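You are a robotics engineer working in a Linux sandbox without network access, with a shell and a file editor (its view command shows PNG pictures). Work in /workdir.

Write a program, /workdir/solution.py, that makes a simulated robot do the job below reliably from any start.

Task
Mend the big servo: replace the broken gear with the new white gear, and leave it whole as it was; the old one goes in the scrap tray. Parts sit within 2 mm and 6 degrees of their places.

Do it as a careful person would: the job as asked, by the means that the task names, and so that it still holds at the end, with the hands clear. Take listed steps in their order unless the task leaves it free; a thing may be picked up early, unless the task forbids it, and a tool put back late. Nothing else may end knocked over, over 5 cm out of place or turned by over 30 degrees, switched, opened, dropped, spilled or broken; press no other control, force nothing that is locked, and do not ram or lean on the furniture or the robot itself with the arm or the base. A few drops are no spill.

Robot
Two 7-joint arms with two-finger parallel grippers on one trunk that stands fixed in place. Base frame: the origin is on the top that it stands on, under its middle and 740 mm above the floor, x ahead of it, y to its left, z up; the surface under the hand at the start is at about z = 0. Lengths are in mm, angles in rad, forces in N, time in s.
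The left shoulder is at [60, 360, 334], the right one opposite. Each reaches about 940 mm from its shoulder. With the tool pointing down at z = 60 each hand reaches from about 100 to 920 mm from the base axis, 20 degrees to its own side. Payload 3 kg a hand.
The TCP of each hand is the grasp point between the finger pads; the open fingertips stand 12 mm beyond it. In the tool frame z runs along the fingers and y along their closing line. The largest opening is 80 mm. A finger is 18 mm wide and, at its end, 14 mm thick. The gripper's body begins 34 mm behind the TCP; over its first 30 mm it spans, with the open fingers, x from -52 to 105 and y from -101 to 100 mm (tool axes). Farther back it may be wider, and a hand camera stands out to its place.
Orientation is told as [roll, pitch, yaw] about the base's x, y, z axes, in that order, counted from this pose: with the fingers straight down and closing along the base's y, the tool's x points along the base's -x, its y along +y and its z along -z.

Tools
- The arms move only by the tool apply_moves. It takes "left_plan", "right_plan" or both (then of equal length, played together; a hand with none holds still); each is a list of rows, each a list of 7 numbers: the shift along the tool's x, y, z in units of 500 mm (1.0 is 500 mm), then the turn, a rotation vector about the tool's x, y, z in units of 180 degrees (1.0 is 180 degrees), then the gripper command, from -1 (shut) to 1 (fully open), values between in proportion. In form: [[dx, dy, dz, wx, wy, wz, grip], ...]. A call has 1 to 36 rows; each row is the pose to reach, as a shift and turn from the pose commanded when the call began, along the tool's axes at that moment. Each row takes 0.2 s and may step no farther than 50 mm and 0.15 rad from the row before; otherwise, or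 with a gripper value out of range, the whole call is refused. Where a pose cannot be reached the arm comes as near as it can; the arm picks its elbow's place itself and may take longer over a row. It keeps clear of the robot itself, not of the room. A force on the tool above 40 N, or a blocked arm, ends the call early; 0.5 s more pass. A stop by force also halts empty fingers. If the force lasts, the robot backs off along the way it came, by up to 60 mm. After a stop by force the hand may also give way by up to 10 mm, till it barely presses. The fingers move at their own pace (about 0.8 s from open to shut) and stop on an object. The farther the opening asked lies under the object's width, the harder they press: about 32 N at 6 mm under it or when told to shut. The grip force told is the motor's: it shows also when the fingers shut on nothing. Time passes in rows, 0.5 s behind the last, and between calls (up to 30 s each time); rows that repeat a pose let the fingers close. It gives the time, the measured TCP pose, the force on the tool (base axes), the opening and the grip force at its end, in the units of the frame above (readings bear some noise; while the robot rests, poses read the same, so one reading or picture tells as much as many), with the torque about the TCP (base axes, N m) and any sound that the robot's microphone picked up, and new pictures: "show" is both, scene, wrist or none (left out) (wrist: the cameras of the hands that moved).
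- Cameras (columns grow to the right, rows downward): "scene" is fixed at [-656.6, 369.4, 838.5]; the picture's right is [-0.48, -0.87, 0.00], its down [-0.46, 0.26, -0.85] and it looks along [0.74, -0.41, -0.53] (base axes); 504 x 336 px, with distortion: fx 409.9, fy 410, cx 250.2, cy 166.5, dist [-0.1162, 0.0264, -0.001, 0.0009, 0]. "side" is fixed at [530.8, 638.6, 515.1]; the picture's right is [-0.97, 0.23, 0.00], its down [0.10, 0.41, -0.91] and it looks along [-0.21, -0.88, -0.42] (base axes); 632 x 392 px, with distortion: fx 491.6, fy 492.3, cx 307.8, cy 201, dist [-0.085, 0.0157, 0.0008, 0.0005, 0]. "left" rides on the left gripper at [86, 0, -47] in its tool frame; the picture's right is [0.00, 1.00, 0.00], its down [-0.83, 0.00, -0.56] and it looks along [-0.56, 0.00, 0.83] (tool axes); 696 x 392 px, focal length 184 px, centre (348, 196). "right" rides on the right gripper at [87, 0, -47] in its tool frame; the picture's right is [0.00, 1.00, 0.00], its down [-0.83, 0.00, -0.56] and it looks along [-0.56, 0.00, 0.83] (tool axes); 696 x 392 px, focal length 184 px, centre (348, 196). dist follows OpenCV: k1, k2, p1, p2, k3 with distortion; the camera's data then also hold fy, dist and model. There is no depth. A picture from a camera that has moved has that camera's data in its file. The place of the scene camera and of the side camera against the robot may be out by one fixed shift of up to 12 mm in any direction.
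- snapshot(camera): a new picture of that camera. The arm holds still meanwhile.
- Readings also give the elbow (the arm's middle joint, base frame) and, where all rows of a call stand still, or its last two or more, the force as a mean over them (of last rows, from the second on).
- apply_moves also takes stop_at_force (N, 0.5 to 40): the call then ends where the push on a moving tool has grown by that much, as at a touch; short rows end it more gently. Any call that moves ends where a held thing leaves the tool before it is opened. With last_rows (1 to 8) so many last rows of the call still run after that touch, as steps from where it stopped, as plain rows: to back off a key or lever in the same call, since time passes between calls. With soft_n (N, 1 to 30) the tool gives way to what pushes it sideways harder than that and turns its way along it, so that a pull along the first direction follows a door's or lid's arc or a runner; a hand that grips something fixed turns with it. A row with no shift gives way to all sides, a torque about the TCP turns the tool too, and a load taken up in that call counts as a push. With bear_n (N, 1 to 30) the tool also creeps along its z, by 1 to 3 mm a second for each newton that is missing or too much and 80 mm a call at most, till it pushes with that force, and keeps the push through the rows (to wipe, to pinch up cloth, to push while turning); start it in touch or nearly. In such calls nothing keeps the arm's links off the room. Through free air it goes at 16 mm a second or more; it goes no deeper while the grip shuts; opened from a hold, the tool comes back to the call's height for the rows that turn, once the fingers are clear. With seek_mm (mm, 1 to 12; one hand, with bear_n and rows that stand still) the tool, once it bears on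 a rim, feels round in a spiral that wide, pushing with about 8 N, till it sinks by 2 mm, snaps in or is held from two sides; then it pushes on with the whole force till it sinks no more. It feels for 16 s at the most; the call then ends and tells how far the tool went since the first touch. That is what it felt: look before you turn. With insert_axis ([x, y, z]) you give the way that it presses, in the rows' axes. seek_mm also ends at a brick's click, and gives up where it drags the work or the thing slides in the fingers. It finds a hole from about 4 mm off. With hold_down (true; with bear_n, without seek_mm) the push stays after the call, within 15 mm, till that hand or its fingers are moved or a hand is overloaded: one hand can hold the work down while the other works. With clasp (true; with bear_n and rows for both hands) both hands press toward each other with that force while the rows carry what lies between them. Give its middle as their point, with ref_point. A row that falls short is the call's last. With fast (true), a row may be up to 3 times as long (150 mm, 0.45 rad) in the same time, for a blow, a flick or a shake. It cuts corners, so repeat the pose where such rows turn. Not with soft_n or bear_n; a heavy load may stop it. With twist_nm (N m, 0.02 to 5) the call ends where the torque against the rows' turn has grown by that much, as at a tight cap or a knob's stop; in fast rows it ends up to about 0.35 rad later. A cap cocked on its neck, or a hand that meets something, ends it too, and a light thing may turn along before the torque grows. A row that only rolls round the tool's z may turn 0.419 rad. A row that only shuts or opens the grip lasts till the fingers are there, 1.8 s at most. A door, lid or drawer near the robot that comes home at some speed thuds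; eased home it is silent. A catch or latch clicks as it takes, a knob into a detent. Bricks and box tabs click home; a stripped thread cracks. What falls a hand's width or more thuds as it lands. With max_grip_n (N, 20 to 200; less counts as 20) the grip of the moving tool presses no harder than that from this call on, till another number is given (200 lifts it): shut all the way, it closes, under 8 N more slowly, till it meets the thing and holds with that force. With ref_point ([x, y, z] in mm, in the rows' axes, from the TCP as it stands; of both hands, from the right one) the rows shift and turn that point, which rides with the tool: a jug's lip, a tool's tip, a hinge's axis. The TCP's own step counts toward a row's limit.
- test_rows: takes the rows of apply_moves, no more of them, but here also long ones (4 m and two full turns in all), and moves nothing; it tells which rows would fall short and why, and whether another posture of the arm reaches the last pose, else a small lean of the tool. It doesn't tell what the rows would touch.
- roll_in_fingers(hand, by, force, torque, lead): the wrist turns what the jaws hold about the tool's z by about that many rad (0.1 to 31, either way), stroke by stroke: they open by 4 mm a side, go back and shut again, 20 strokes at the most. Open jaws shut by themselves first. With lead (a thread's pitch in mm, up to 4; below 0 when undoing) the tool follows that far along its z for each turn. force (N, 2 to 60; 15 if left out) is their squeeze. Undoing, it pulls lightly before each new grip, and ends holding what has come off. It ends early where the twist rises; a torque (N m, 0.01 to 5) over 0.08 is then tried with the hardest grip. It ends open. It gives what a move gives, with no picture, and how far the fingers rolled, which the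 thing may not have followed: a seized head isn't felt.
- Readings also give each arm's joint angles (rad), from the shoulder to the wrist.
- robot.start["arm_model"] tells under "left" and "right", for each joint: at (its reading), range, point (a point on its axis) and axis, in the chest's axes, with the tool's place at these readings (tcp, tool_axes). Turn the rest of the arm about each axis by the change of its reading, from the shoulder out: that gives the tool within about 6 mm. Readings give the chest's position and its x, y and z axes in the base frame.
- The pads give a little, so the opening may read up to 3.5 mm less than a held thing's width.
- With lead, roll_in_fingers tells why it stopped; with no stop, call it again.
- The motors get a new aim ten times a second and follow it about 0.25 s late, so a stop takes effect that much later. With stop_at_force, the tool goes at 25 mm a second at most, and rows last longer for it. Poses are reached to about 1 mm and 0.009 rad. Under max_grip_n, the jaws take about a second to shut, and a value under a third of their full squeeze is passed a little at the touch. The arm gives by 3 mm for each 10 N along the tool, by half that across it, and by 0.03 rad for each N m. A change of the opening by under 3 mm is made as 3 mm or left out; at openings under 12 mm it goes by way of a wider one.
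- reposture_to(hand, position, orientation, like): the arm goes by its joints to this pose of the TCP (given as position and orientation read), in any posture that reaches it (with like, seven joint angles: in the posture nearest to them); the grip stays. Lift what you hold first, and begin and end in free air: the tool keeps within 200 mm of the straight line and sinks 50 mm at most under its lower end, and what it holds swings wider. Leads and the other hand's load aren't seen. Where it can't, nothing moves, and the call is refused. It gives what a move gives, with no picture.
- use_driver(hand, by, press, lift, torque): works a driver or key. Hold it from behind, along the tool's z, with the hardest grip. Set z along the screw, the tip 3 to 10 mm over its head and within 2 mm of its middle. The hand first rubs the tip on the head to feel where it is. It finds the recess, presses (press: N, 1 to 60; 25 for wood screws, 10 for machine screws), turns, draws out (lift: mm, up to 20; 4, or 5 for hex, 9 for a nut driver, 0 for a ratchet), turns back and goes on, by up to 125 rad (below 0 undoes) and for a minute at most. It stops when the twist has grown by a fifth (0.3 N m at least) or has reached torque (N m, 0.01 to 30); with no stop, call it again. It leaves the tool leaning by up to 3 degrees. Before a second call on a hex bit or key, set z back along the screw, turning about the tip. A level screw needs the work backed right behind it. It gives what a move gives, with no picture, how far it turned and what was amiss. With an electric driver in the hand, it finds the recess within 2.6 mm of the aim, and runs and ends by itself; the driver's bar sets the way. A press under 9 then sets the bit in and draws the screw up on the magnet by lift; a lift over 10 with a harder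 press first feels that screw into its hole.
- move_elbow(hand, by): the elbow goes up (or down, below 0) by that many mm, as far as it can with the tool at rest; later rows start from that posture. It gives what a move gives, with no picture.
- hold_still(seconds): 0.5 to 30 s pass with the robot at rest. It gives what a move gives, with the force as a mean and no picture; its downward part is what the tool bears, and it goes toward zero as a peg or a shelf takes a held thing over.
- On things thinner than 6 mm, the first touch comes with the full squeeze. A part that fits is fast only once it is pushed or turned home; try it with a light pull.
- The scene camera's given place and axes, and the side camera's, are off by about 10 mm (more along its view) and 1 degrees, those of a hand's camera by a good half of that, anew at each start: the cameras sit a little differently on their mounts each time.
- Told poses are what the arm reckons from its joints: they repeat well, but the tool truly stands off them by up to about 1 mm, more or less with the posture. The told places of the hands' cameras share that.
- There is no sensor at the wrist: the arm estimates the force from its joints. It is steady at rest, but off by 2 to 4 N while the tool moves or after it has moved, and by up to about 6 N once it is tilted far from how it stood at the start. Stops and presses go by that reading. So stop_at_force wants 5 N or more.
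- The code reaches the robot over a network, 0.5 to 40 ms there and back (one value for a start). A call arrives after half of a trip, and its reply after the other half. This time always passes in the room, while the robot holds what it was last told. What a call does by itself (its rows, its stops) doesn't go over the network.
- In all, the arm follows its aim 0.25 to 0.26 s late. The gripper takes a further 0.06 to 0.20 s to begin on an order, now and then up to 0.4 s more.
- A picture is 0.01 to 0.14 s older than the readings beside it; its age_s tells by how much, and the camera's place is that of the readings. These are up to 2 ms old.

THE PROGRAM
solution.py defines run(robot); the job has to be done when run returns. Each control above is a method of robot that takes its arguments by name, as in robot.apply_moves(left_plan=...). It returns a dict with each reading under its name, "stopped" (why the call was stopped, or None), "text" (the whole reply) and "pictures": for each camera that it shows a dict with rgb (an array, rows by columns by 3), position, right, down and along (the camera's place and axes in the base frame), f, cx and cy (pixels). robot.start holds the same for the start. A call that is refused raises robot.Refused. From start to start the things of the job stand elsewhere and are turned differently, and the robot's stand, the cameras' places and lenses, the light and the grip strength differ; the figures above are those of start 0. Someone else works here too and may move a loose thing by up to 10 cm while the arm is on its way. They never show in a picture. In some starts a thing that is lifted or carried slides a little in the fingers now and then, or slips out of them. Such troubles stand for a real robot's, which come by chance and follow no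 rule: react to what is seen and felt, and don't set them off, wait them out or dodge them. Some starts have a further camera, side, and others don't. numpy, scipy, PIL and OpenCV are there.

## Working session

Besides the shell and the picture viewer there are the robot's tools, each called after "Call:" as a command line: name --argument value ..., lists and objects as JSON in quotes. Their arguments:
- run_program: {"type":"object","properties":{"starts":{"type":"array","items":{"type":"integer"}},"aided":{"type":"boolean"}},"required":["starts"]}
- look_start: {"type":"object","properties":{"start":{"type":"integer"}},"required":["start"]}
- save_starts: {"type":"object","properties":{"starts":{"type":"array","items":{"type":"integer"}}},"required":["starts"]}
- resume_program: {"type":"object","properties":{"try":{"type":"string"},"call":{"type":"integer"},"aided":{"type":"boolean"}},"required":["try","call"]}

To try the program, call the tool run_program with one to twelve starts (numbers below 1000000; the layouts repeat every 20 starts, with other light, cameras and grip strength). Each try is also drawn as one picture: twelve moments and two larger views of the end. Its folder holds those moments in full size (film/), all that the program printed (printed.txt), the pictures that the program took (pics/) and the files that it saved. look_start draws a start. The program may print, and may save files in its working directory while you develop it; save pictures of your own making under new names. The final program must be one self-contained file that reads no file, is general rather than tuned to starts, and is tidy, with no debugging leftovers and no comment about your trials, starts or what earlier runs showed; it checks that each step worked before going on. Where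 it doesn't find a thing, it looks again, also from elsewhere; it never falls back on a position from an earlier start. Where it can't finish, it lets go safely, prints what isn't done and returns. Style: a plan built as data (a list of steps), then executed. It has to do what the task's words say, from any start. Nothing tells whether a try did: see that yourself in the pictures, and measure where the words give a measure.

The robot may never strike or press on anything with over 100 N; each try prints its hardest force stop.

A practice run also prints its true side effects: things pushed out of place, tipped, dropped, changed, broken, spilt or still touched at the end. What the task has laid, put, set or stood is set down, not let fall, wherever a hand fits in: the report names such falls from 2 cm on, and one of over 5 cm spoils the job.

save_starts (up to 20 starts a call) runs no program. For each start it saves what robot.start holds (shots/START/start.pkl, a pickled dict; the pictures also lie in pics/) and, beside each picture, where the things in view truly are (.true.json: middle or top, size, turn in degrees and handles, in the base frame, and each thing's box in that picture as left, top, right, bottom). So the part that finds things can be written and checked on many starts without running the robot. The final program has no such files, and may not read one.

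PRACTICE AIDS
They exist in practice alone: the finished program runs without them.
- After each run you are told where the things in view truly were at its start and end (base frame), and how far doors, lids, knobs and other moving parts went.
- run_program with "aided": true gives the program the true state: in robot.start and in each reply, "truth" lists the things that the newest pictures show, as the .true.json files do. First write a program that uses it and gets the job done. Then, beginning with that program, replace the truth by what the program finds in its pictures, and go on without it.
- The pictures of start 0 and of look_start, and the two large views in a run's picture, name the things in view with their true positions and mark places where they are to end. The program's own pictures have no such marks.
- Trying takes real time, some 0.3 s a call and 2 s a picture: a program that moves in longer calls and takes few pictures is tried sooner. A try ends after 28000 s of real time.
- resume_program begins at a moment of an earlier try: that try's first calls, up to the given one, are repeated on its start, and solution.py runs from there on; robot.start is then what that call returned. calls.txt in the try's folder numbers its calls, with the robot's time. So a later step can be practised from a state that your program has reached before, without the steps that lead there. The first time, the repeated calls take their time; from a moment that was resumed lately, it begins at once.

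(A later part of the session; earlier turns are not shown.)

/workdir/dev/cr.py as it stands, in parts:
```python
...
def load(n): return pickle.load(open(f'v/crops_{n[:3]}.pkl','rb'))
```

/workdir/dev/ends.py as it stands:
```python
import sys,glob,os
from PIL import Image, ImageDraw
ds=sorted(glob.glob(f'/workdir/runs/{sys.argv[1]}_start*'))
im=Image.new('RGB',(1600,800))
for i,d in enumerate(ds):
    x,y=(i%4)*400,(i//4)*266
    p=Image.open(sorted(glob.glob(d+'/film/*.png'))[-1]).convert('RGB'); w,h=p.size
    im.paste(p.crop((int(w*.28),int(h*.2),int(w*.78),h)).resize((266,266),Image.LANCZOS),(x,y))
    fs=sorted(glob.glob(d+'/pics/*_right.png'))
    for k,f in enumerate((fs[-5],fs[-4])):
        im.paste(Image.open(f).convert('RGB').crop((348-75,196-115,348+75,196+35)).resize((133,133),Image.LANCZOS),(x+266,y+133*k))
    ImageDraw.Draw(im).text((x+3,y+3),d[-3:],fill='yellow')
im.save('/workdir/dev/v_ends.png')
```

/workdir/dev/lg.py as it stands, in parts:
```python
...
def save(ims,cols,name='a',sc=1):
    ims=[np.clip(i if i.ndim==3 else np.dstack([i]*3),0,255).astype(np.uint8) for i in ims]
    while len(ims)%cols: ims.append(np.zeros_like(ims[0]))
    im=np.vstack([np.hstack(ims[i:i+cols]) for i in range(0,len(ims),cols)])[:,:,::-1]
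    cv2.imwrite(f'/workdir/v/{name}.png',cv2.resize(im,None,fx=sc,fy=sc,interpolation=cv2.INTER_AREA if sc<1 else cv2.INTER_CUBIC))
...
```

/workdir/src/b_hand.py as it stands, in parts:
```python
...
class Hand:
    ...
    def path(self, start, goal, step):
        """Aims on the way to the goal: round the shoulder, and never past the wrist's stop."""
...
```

View /workdir/dev/v_ends.png

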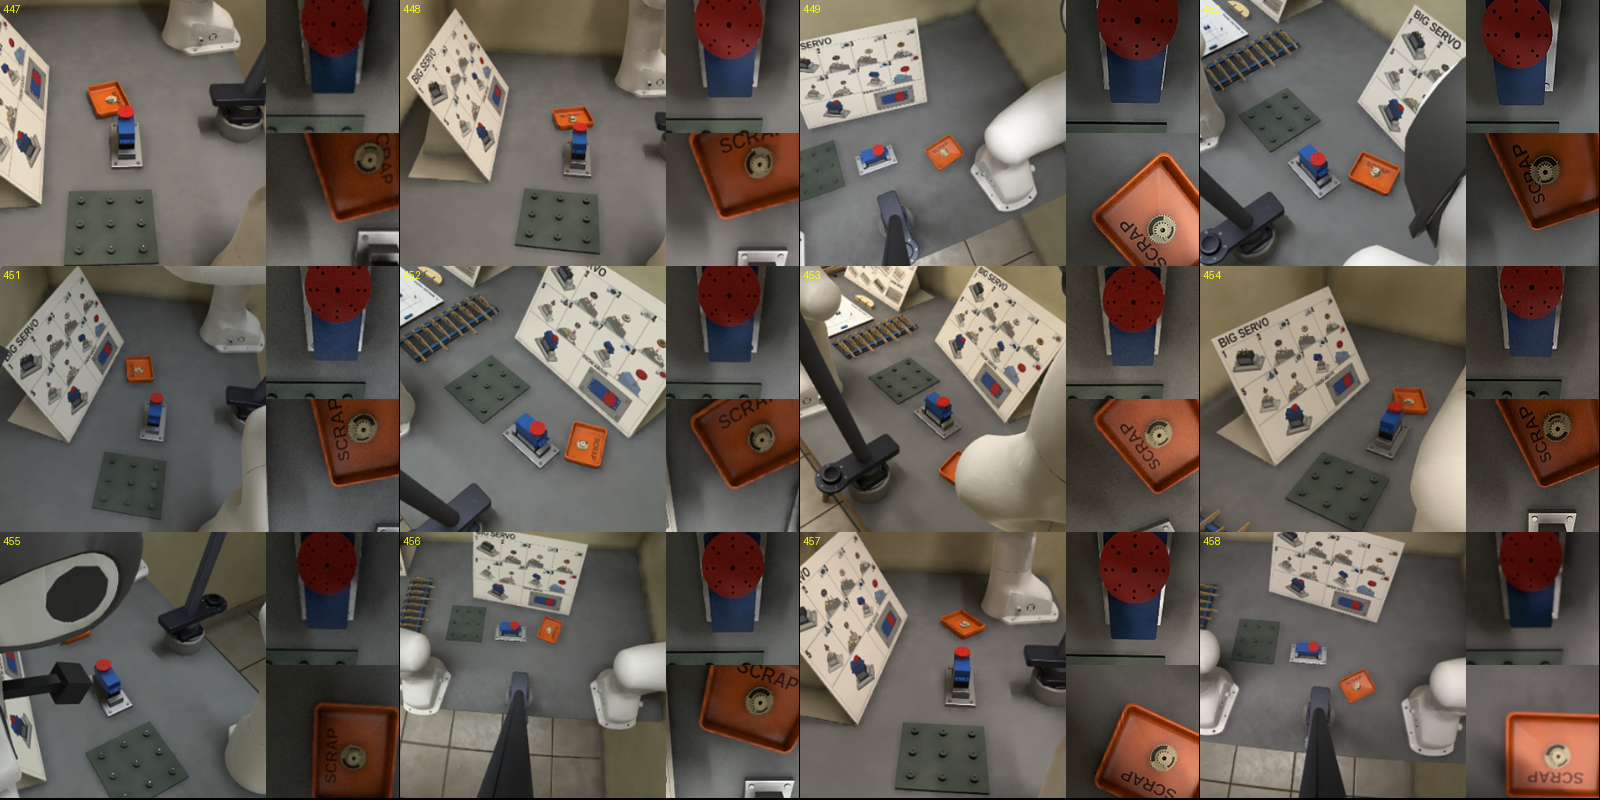

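View /workdir/dev/v_455.png

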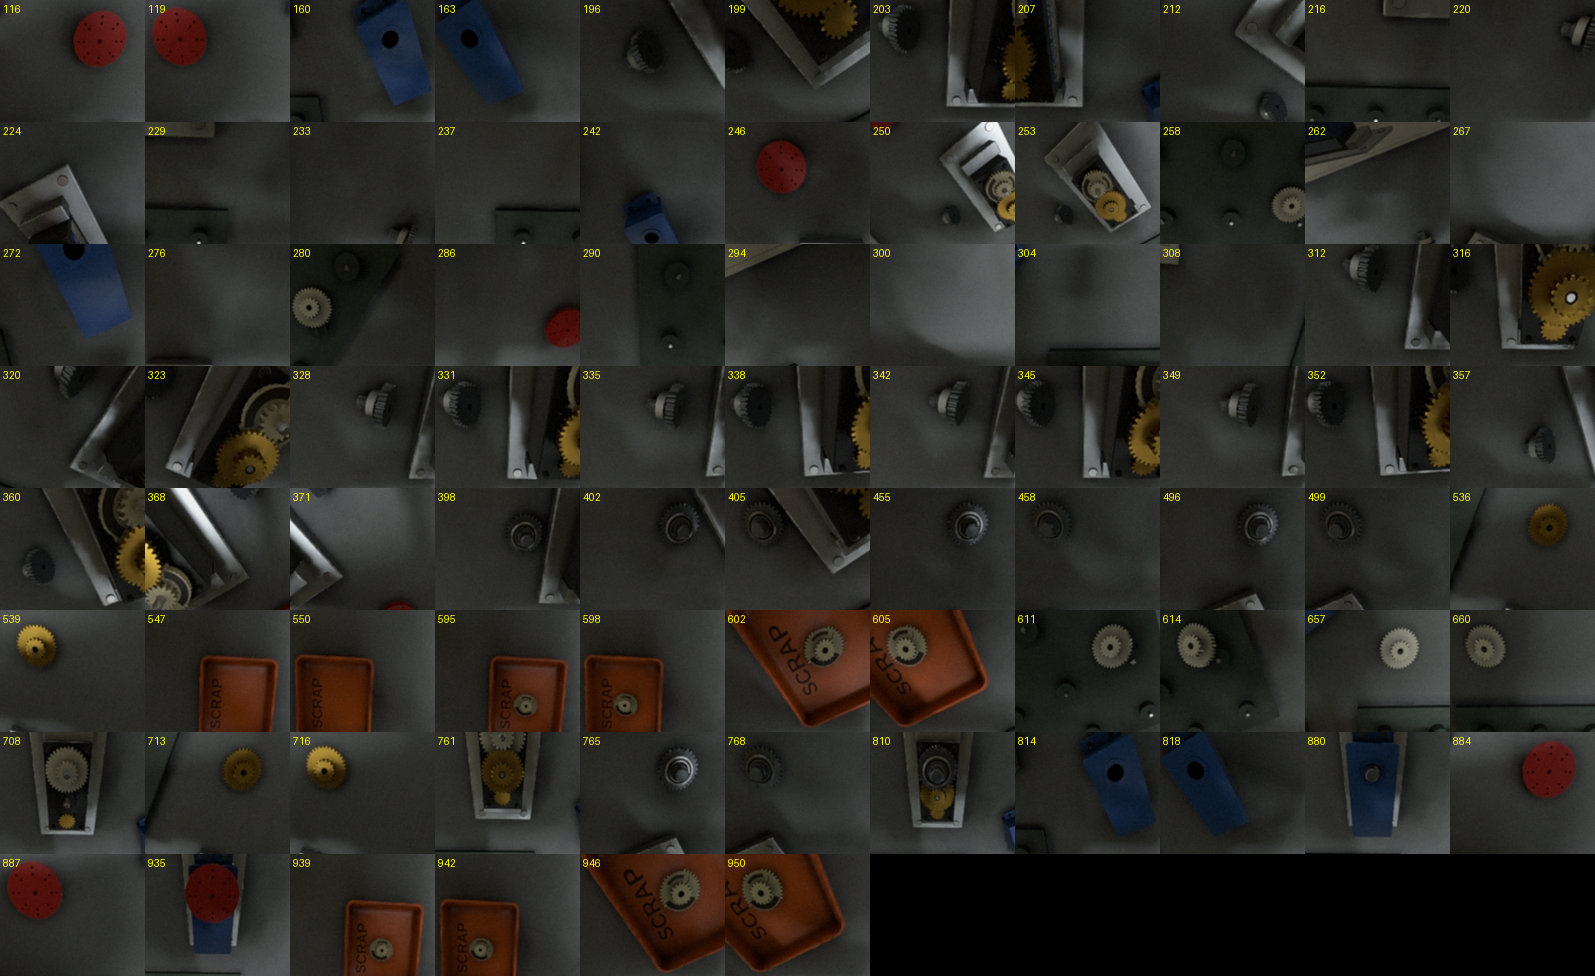

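Call:
run_program --starts '[459,460,461,462,463,464,465,466]'

```text
start 459: the program ran to its end; ended at 691 s after 699 calls; force stops 0; side effects: none; picture: runs/072_start459/film.png
truly, at the start (base frame, mm): white gear middle [259.0, 215.0, 11.0], turned -116.0 degrees; gear cover middle [253.0, 50.0, 63.0], turned -90.0 degrees; servo disc middle [253.0, 33.0, 84.0], turned -90.0 degrees; scrap tray top [293.0, -140.0, 4.0], turned -88.0 degrees; servo leaflet middle [526.0, -80.0, 133.0], turned -77.0 degrees; number three rib middle [454.0, 476.0, 18.0], turned 180.0 degrees; number six rib middle [487.0, 483.0, 18.0], turned -180.0 degrees; number one rib middle [388.0, 471.0, 18.0], turned 180.0 degrees; number eight rib middle [421.0, 487.0, 18.0], turned -180.0 degrees; scrap tray middle [293.0, -140.0, 10.0], turned -88.0 degrees; number five rib middle [355.0, 480.0, 18.0], turned -180.0 degrees; number nine rib middle [322.0, 489.0, 18.0], turned -180.0 degrees; number two rib middle [289.0, 474.0, 18.0], turned -180.0 degrees
truly, at the end (base frame, mm): white gear middle [253.0, 33.0, 58.0], turned -116.0 degrees; gear cover middle [253.0, 50.0, 63.0], turned -90.0 degrees; servo disc middle [253.0, 33.0, 84.0], turned -90.0 degrees; broken gear middle [292.0, -140.0, 9.0], turned -179.0 degrees; scrap tray top [293.0, -140.0, 4.0], turned -88.0 degrees
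setback: the disc does not sit in its place
The servo is mended.

start 460: the program ran to its end; ended at 572 s after 605 calls; force stops 0; side effects: none; picture: runs/072_start460/film.png
truly, at the start (base frame, mm): white gear middle [265.0, 83.0, 11.0], turned -77.0 degrees; gear cover middle [253.0, -50.0, 63.0], turned -90.0 degrees; servo disc middle [253.0, -67.0, 84.0], turned -90.0 degrees; scrap tray top [108.0, -111.0, 4.0], turned 113.0 degrees; servo leaflet middle [563.0, -43.0, 133.0], turned -73.0 degrees; number six rib middle [487.0, 383.0, 18.0], turned -180.0 degrees; number three rib middle [454.0, 376.0, 18.0], turned -180.0 degrees
truly, at the end (base frame, mm): white gear middle [253.0, -67.0, 58.0], turned -25.0 degrees; gear cover middle [253.0, -50.0, 63.0], turned -90.0 degrees; servo disc middle [253.0, -67.0, 84.0], turned -90.0 degrees; broken gear middle [107.0, -111.0, 9.0], turned 158.0 degrees; scrap tray top [108.0, -111.0, 4.0], turned 113.0 degrees; number six rib middle [487.0, 383.0, 18.0], turned -180.0 degrees; number three rib middle [454.0, 376.0, 18.0], turned -180.0 degrees
The servo is mended.

start 461: the program ran to its end; ended at 758 s after 770 calls; force stops 0; side effects: none; picture: runs/072_start461/film.png
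truly, at the start (base frame, mm): white gear middle [263.0, 184.0, 11.0], turned -80.0 degrees; gear cover middle [253.0, 50.0, 63.0], turned -90.0 degrees; servo disc middle [253.0, 33.0, 84.0], turned -90.0 degrees; scrap tray top [256.0, -77.0, 4.0], turned 177.0 degrees; servo leaflet middle [539.0, 26.0, 133.0], turned -98.0 degrees; number six rib middle [487.0, 483.0, 18.0], turned -180.0 degrees; number three rib middle [454.0, 476.0, 18.0], turned 180.0 degrees; number eight rib middle [421.0, 487.0, 18.0], turned -180.0 degrees; number one rib middle [388.0, 471.0, 18.0], turned 180.0 degrees; scrap tray middle [256.0, -77.0, 10.0], turned 177.0 degrees; number five rib middle [355.0, 480.0, 18.0], turned -180.0 degrees; number nine rib middle [322.0, 489.0, 18.0], turned -180.0 degrees
truly, at the end (base frame, mm): white gear middle [253.0, 33.0, 58.0], turned -29.0 degrees; gear cover middle [253.0, 50.0, 63.0], turned -90.0 degrees; servo disc middle [253.0, 33.0, 84.0], turned -90.0 degrees; broken gear middle [256.0, -77.0, 9.0], turned -93.0 degrees; scrap tray top [256.0, -77.0, 4.0], turned 177.0 degrees
setback: the disc does not sit in its place
setback: the disc slipped from the fingers
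setback: the disc does not sit in its place
The servo is mended.

start 462: the program ran to its end; ended at 600 s after 626 calls; force stops 0; side effects: none; picture: runs/072_start462/film.png
truly, at the start (base frame, mm): white gear middle [196.0, 133.0, 16.0], turned -105.0 degrees; gear cover middle [203.0, 0.0, 63.0], turned -90.0 degrees; servo disc middle [203.0, -17.0, 84.0], turned -90.0 degrees; scrap tray top [296.0, 29.0, 4.0], turned -60.0 degrees; servo leaflet middle [520.0, -20.0, 133.0], turned -75.0 degrees; number six rib middle [437.0, 433.0, 18.0], turned -180.0 degrees; number three rib middle [404.0, 426.0, 18.0], turned -180.0 degrees; number eight rib middle [371.0, 437.0, 18.0], turned -180.0 degrees; number one rib middle [338.0, 422.0, 18.0], turned -180.0 degrees; number five rib middle [305.0, 431.0, 18.0], turned -180.0 degrees
truly, at the end (base frame, mm): white gear middle [203.0, -17.0, 58.0], turned -106.0 degrees; gear cover middle [203.0, 0.0, 63.0], turned -90.0 degrees; servo disc middle [203.0, -17.0, 84.0], turned -90.0 degrees; broken gear middle [303.0, 32.0, 9.0], turned 29.0 degrees; scrap tray top [296.0, 29.0, 4.0], turned -60.0 degrees
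The servo is mended.

start 463: the program ran to its end; ended at 548 s after 566 calls; force stops 0; side effects: none; picture: runs/072_start463/film.png
truly, at the start (base frame, mm): white gear middle [258.0, 193.0, 11.0], turned -97.0 degrees; gear cover middle [253.0, 50.0, 63.0], turned -90.0 degrees; servo disc middle [253.0, 33.0, 84.0], turned -90.0 degrees; scrap tray top [229.0, -176.0, 4.0], turned -102.0 degrees; servo leaflet middle [535.0, 104.0, 133.0], turned -81.0 degrees
truly, at the end (base frame, mm): white gear middle [253.0, 33.0, 58.0], turned -36.0 degrees; gear cover middle [253.0, 50.0, 63.0], turned -90.0 degrees; servo disc middle [253.0, 33.0, 84.0], turned -90.0 degrees; scrap tray top [229.0, -176.0, 4.0], turned -102.0 degrees
The servo is mended.

start 464: the program ran to its end; ended at 613 s after 619 calls; force stops 0; side effects: none; picture: runs/072_start464/film.png
truly, at the start (base frame, mm): white gear middle [265.0, 225.0, 11.0], turned -60.0 degrees; gear cover middle [253.0, 50.0, 63.0], turned -90.0 degrees; servo disc middle [253.0, 33.0, 84.0], turned -90.0 degrees; scrap tray top [314.0, -121.0, 4.0], turned -91.0 degrees; servo leaflet middle [544.0, 106.0, 133.0], turned -105.0 degrees; number six rib middle [487.0, 483.0, 18.0], turned -180.0 degrees; scrap tray middle [314.0, -121.0, 10.0], turned -91.0 degrees; number three rib middle [454.0, 476.0, 18.0], turned -180.0 degrees; number eight rib middle [421.0, 487.0, 18.0], turned -180.0 degrees; number one rib middle [388.0, 472.0, 18.0], turned -180.0 degrees; number five rib middle [355.0, 481.0, 18.0], turned -180.0 degrees
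truly, at the end (base frame, mm): white gear middle [253.0, 33.0, 58.0], turned 0.0 degrees; gear cover middle [253.0, 50.0, 63.0], turned -90.0 degrees; servo disc middle [253.0, 33.0, 84.0], turned -90.0 degrees; broken gear middle [306.0, -121.0, 9.0], turned 180.0 degrees; scrap tray top [314.0, -121.0, 4.0], turned -91.0 degrees; servo leaflet middle [544.0, 106.0, 133.0], turned -105.0 degrees
setback: the brass gear slipped from the fingers
The servo is mended.

start 465: the program ran to its end; ended at 578 s after 581 calls; force stops 0; side effects: none; picture: runs/072_start465/film.png
truly, at the start (base frame, mm): white gear middle [228.0, 162.0, 11.0], turned -97.0 degrees; gear cover middle [253.0, 0.0, 63.0], turned -90.0 degrees; servo disc middle [253.0, -17.0, 84.0], turned -90.0 degrees; scrap tray top [173.0, -208.0, 4.0], turned -80.0 degrees; servo leaflet middle [531.0, -56.0, 133.0], turned -104.0 degrees
truly, at the end (base frame, mm): white gear middle [253.0, -17.0, 58.0], turned -97.0 degrees; gear cover middle [253.0, 0.0, 63.0], turned -90.0 degrees; servo disc middle [253.0, -17.0, 84.0], turned -91.0 degrees; broken gear middle [181.0, -207.0, 9.0], turned -170.0 degrees; scrap tray top [173.0, -208.0, 4.0], turned -80.0 degrees; number six rib middle [487.0, 433.0, 18.0], turned -180.0 degrees
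The servo is mended.

start 466: the program ran to its end; ended at 545 s after 551 calls; force stops 0; side effects: none; picture: runs/072_start466/film.png
truly, at the start (base frame, mm): white gear middle [257.0, 199.0, 11.0], turned -99.0 degrees; gear cover middle [253.0, 50.0, 63.0], turned -90.0 degrees; servo disc middle [253.0, 33.0, 84.0], turned -90.0 degrees; scrap tray top [273.0, -92.0, 4.0], turned -106.0 degrees; servo leaflet middle [518.0, -78.0, 133.0], turned -71.0 degrees; scrap tray middle [273.0, -92.0, 10.0], turned -106.0 degrees; number three rib middle [454.0, 476.0, 18.0], turned -180.0 degrees; number six rib middle [487.0, 483.0, 18.0], turned -180.0 degrees
truly, at the end (base frame, mm): gear cover middle [253.0, 50.0, 63.0], turned -90.0 degrees; servo disc middle [253.0, 33.0, 84.0], turned -90.0 degrees; broken gear middle [274.0, -92.0, 9.0], turned 136.0 degrees; scrap tray top [273.0, -92.0, 4.0], turned -106.0 degrees
The servo is mended.
```

```bash
cd /workdir; python3 dev/ends.py 072; python3 - <<'E'
from PIL import Image, ImageDraw
import glob, os, json, numpy as np
def seatviews(d,z0,z1):
    out=[]
    for f in sorted(glob.glob(d+'/pics/*_right.png'))[16:]:
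        j=json.load(open(f[:-3]+'json')); out.append((f,j))
    return out
rows=[]
for d,xy in (('071_start450',(203,33)),('071_start452',(253,33)),('072_start459',(253,33)),('072_start461',(253,33)),('072_start466',(253,33))):
    r=[]
    for f,j in seatviews('runs/'+d,0,0):
        p=np.array(j['position']); R=np.array([j['right'],j['down'],j['along']])
        if abs(p[0]-xy[0])<12 and -45<p[1]-xy[1]<20 and p[2]>130:
            c=R@(np.array([*xy,80])-p); u,v=348+184*c[0]/c[2],196+184*c[1]/c[2]
            im=Image.open(f).convert('RGB').crop((int(u-55),int(v-55),int(u+55),int(v+55))).resize((190,190),Image.LANCZOS)
            im=im.point(lambda x:255*(x/255)**.6)
            ImageDraw.Draw(im).text((3,3),d[-3:]+' '+os.path.basename(f)[:3],fill='yellow'); r.append(im)
    rows.append(r[-8:])
im=Image.new('RGB',(190*8,190*5))
for y,r in enumerate(rows):
    for x,p in enumerate(r): im.paste(p,(x*190,y*190))
im.save('dev/v_disc.png')
E
```

```text
(no output)
```

View /workdir/dev/v_ends.png

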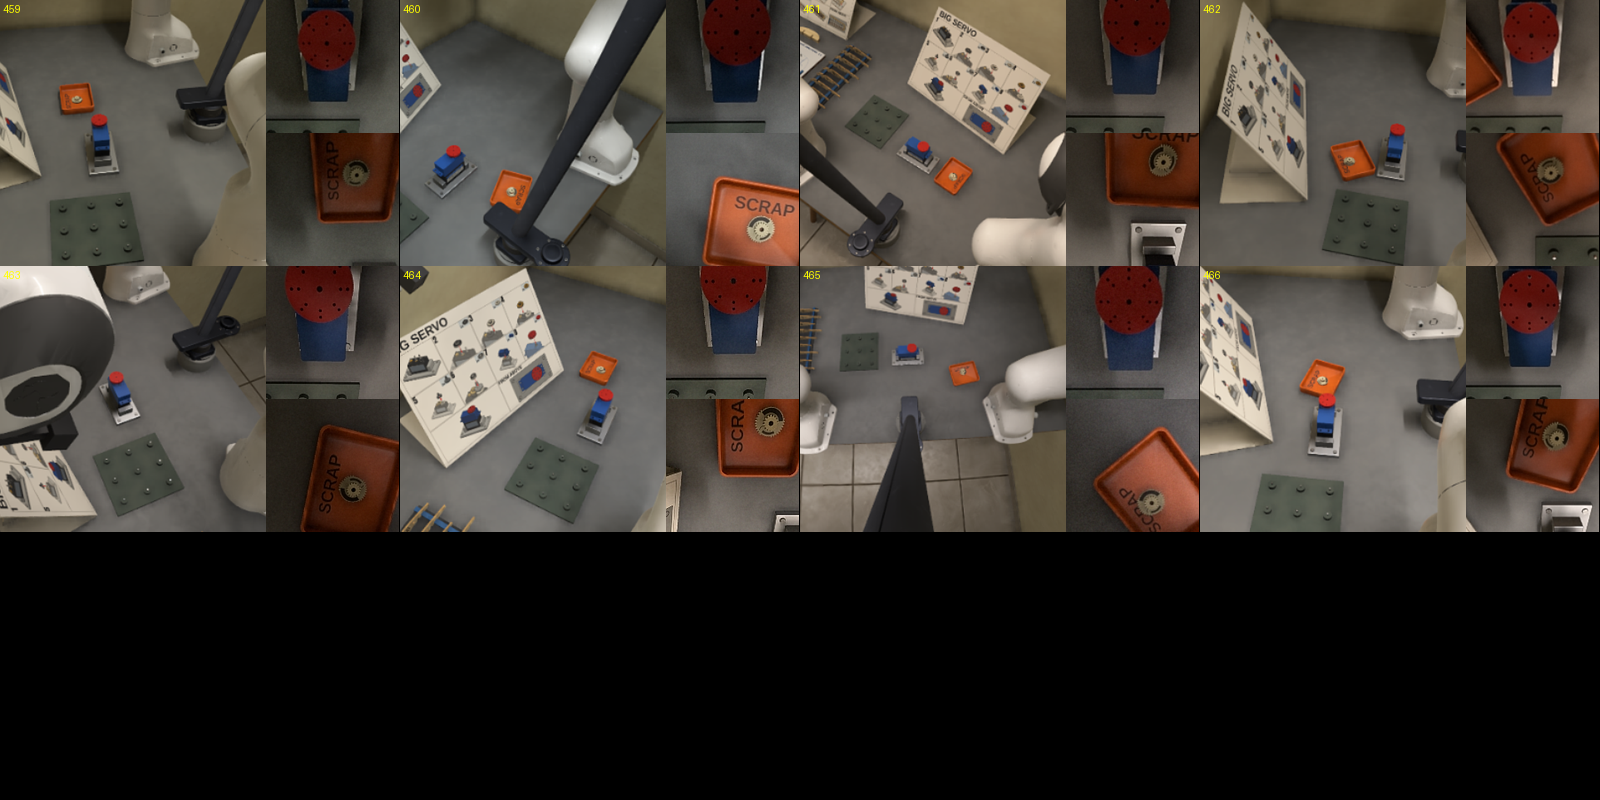

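View /workdir/dev/v_disc.png

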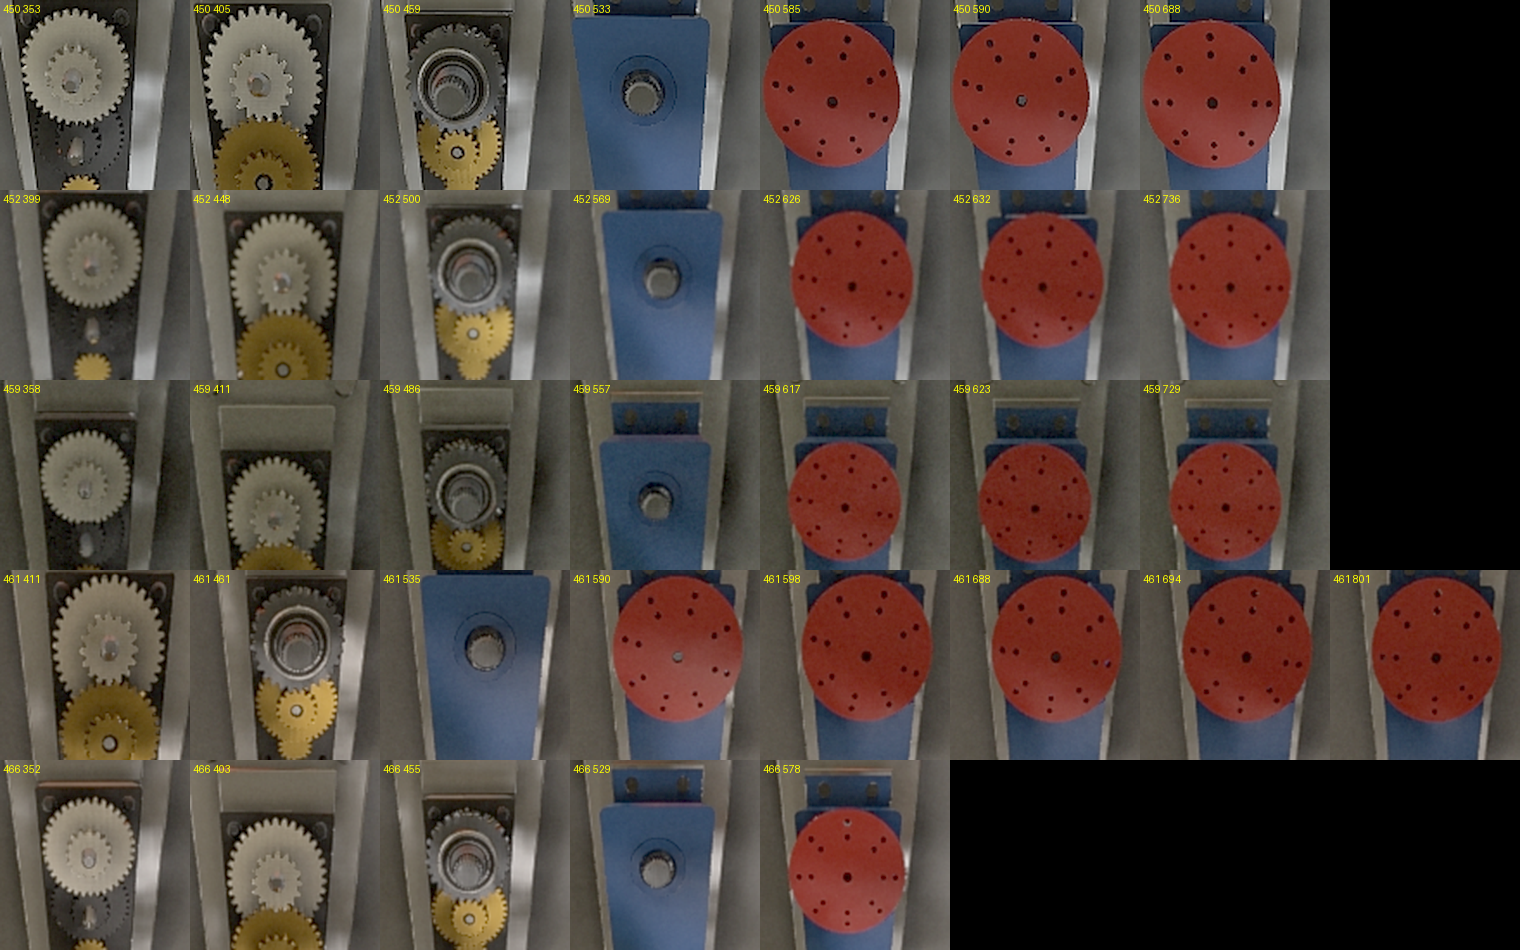

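```bash
cd /workdir && cmp solution.py runs/072_start466/solution.py && cmp solution.py runs/071_start447/solution.py && echo "solution.py is the file tried in the last 20 tries"; grep -c -E "practice|truth|pickle|imwrite|[^_]open\(" solution.py; grep -n "print(" solution.py
```

```text
solution.py is the file tried in the last 20 tries
0
1472:            print("setback:", setback)
1482:            print(f"Stopped: {trouble}. Not done:", "; ".join(title for title, *_ in PLAN[index:]))
1487:    print("The servo is mended.")
```

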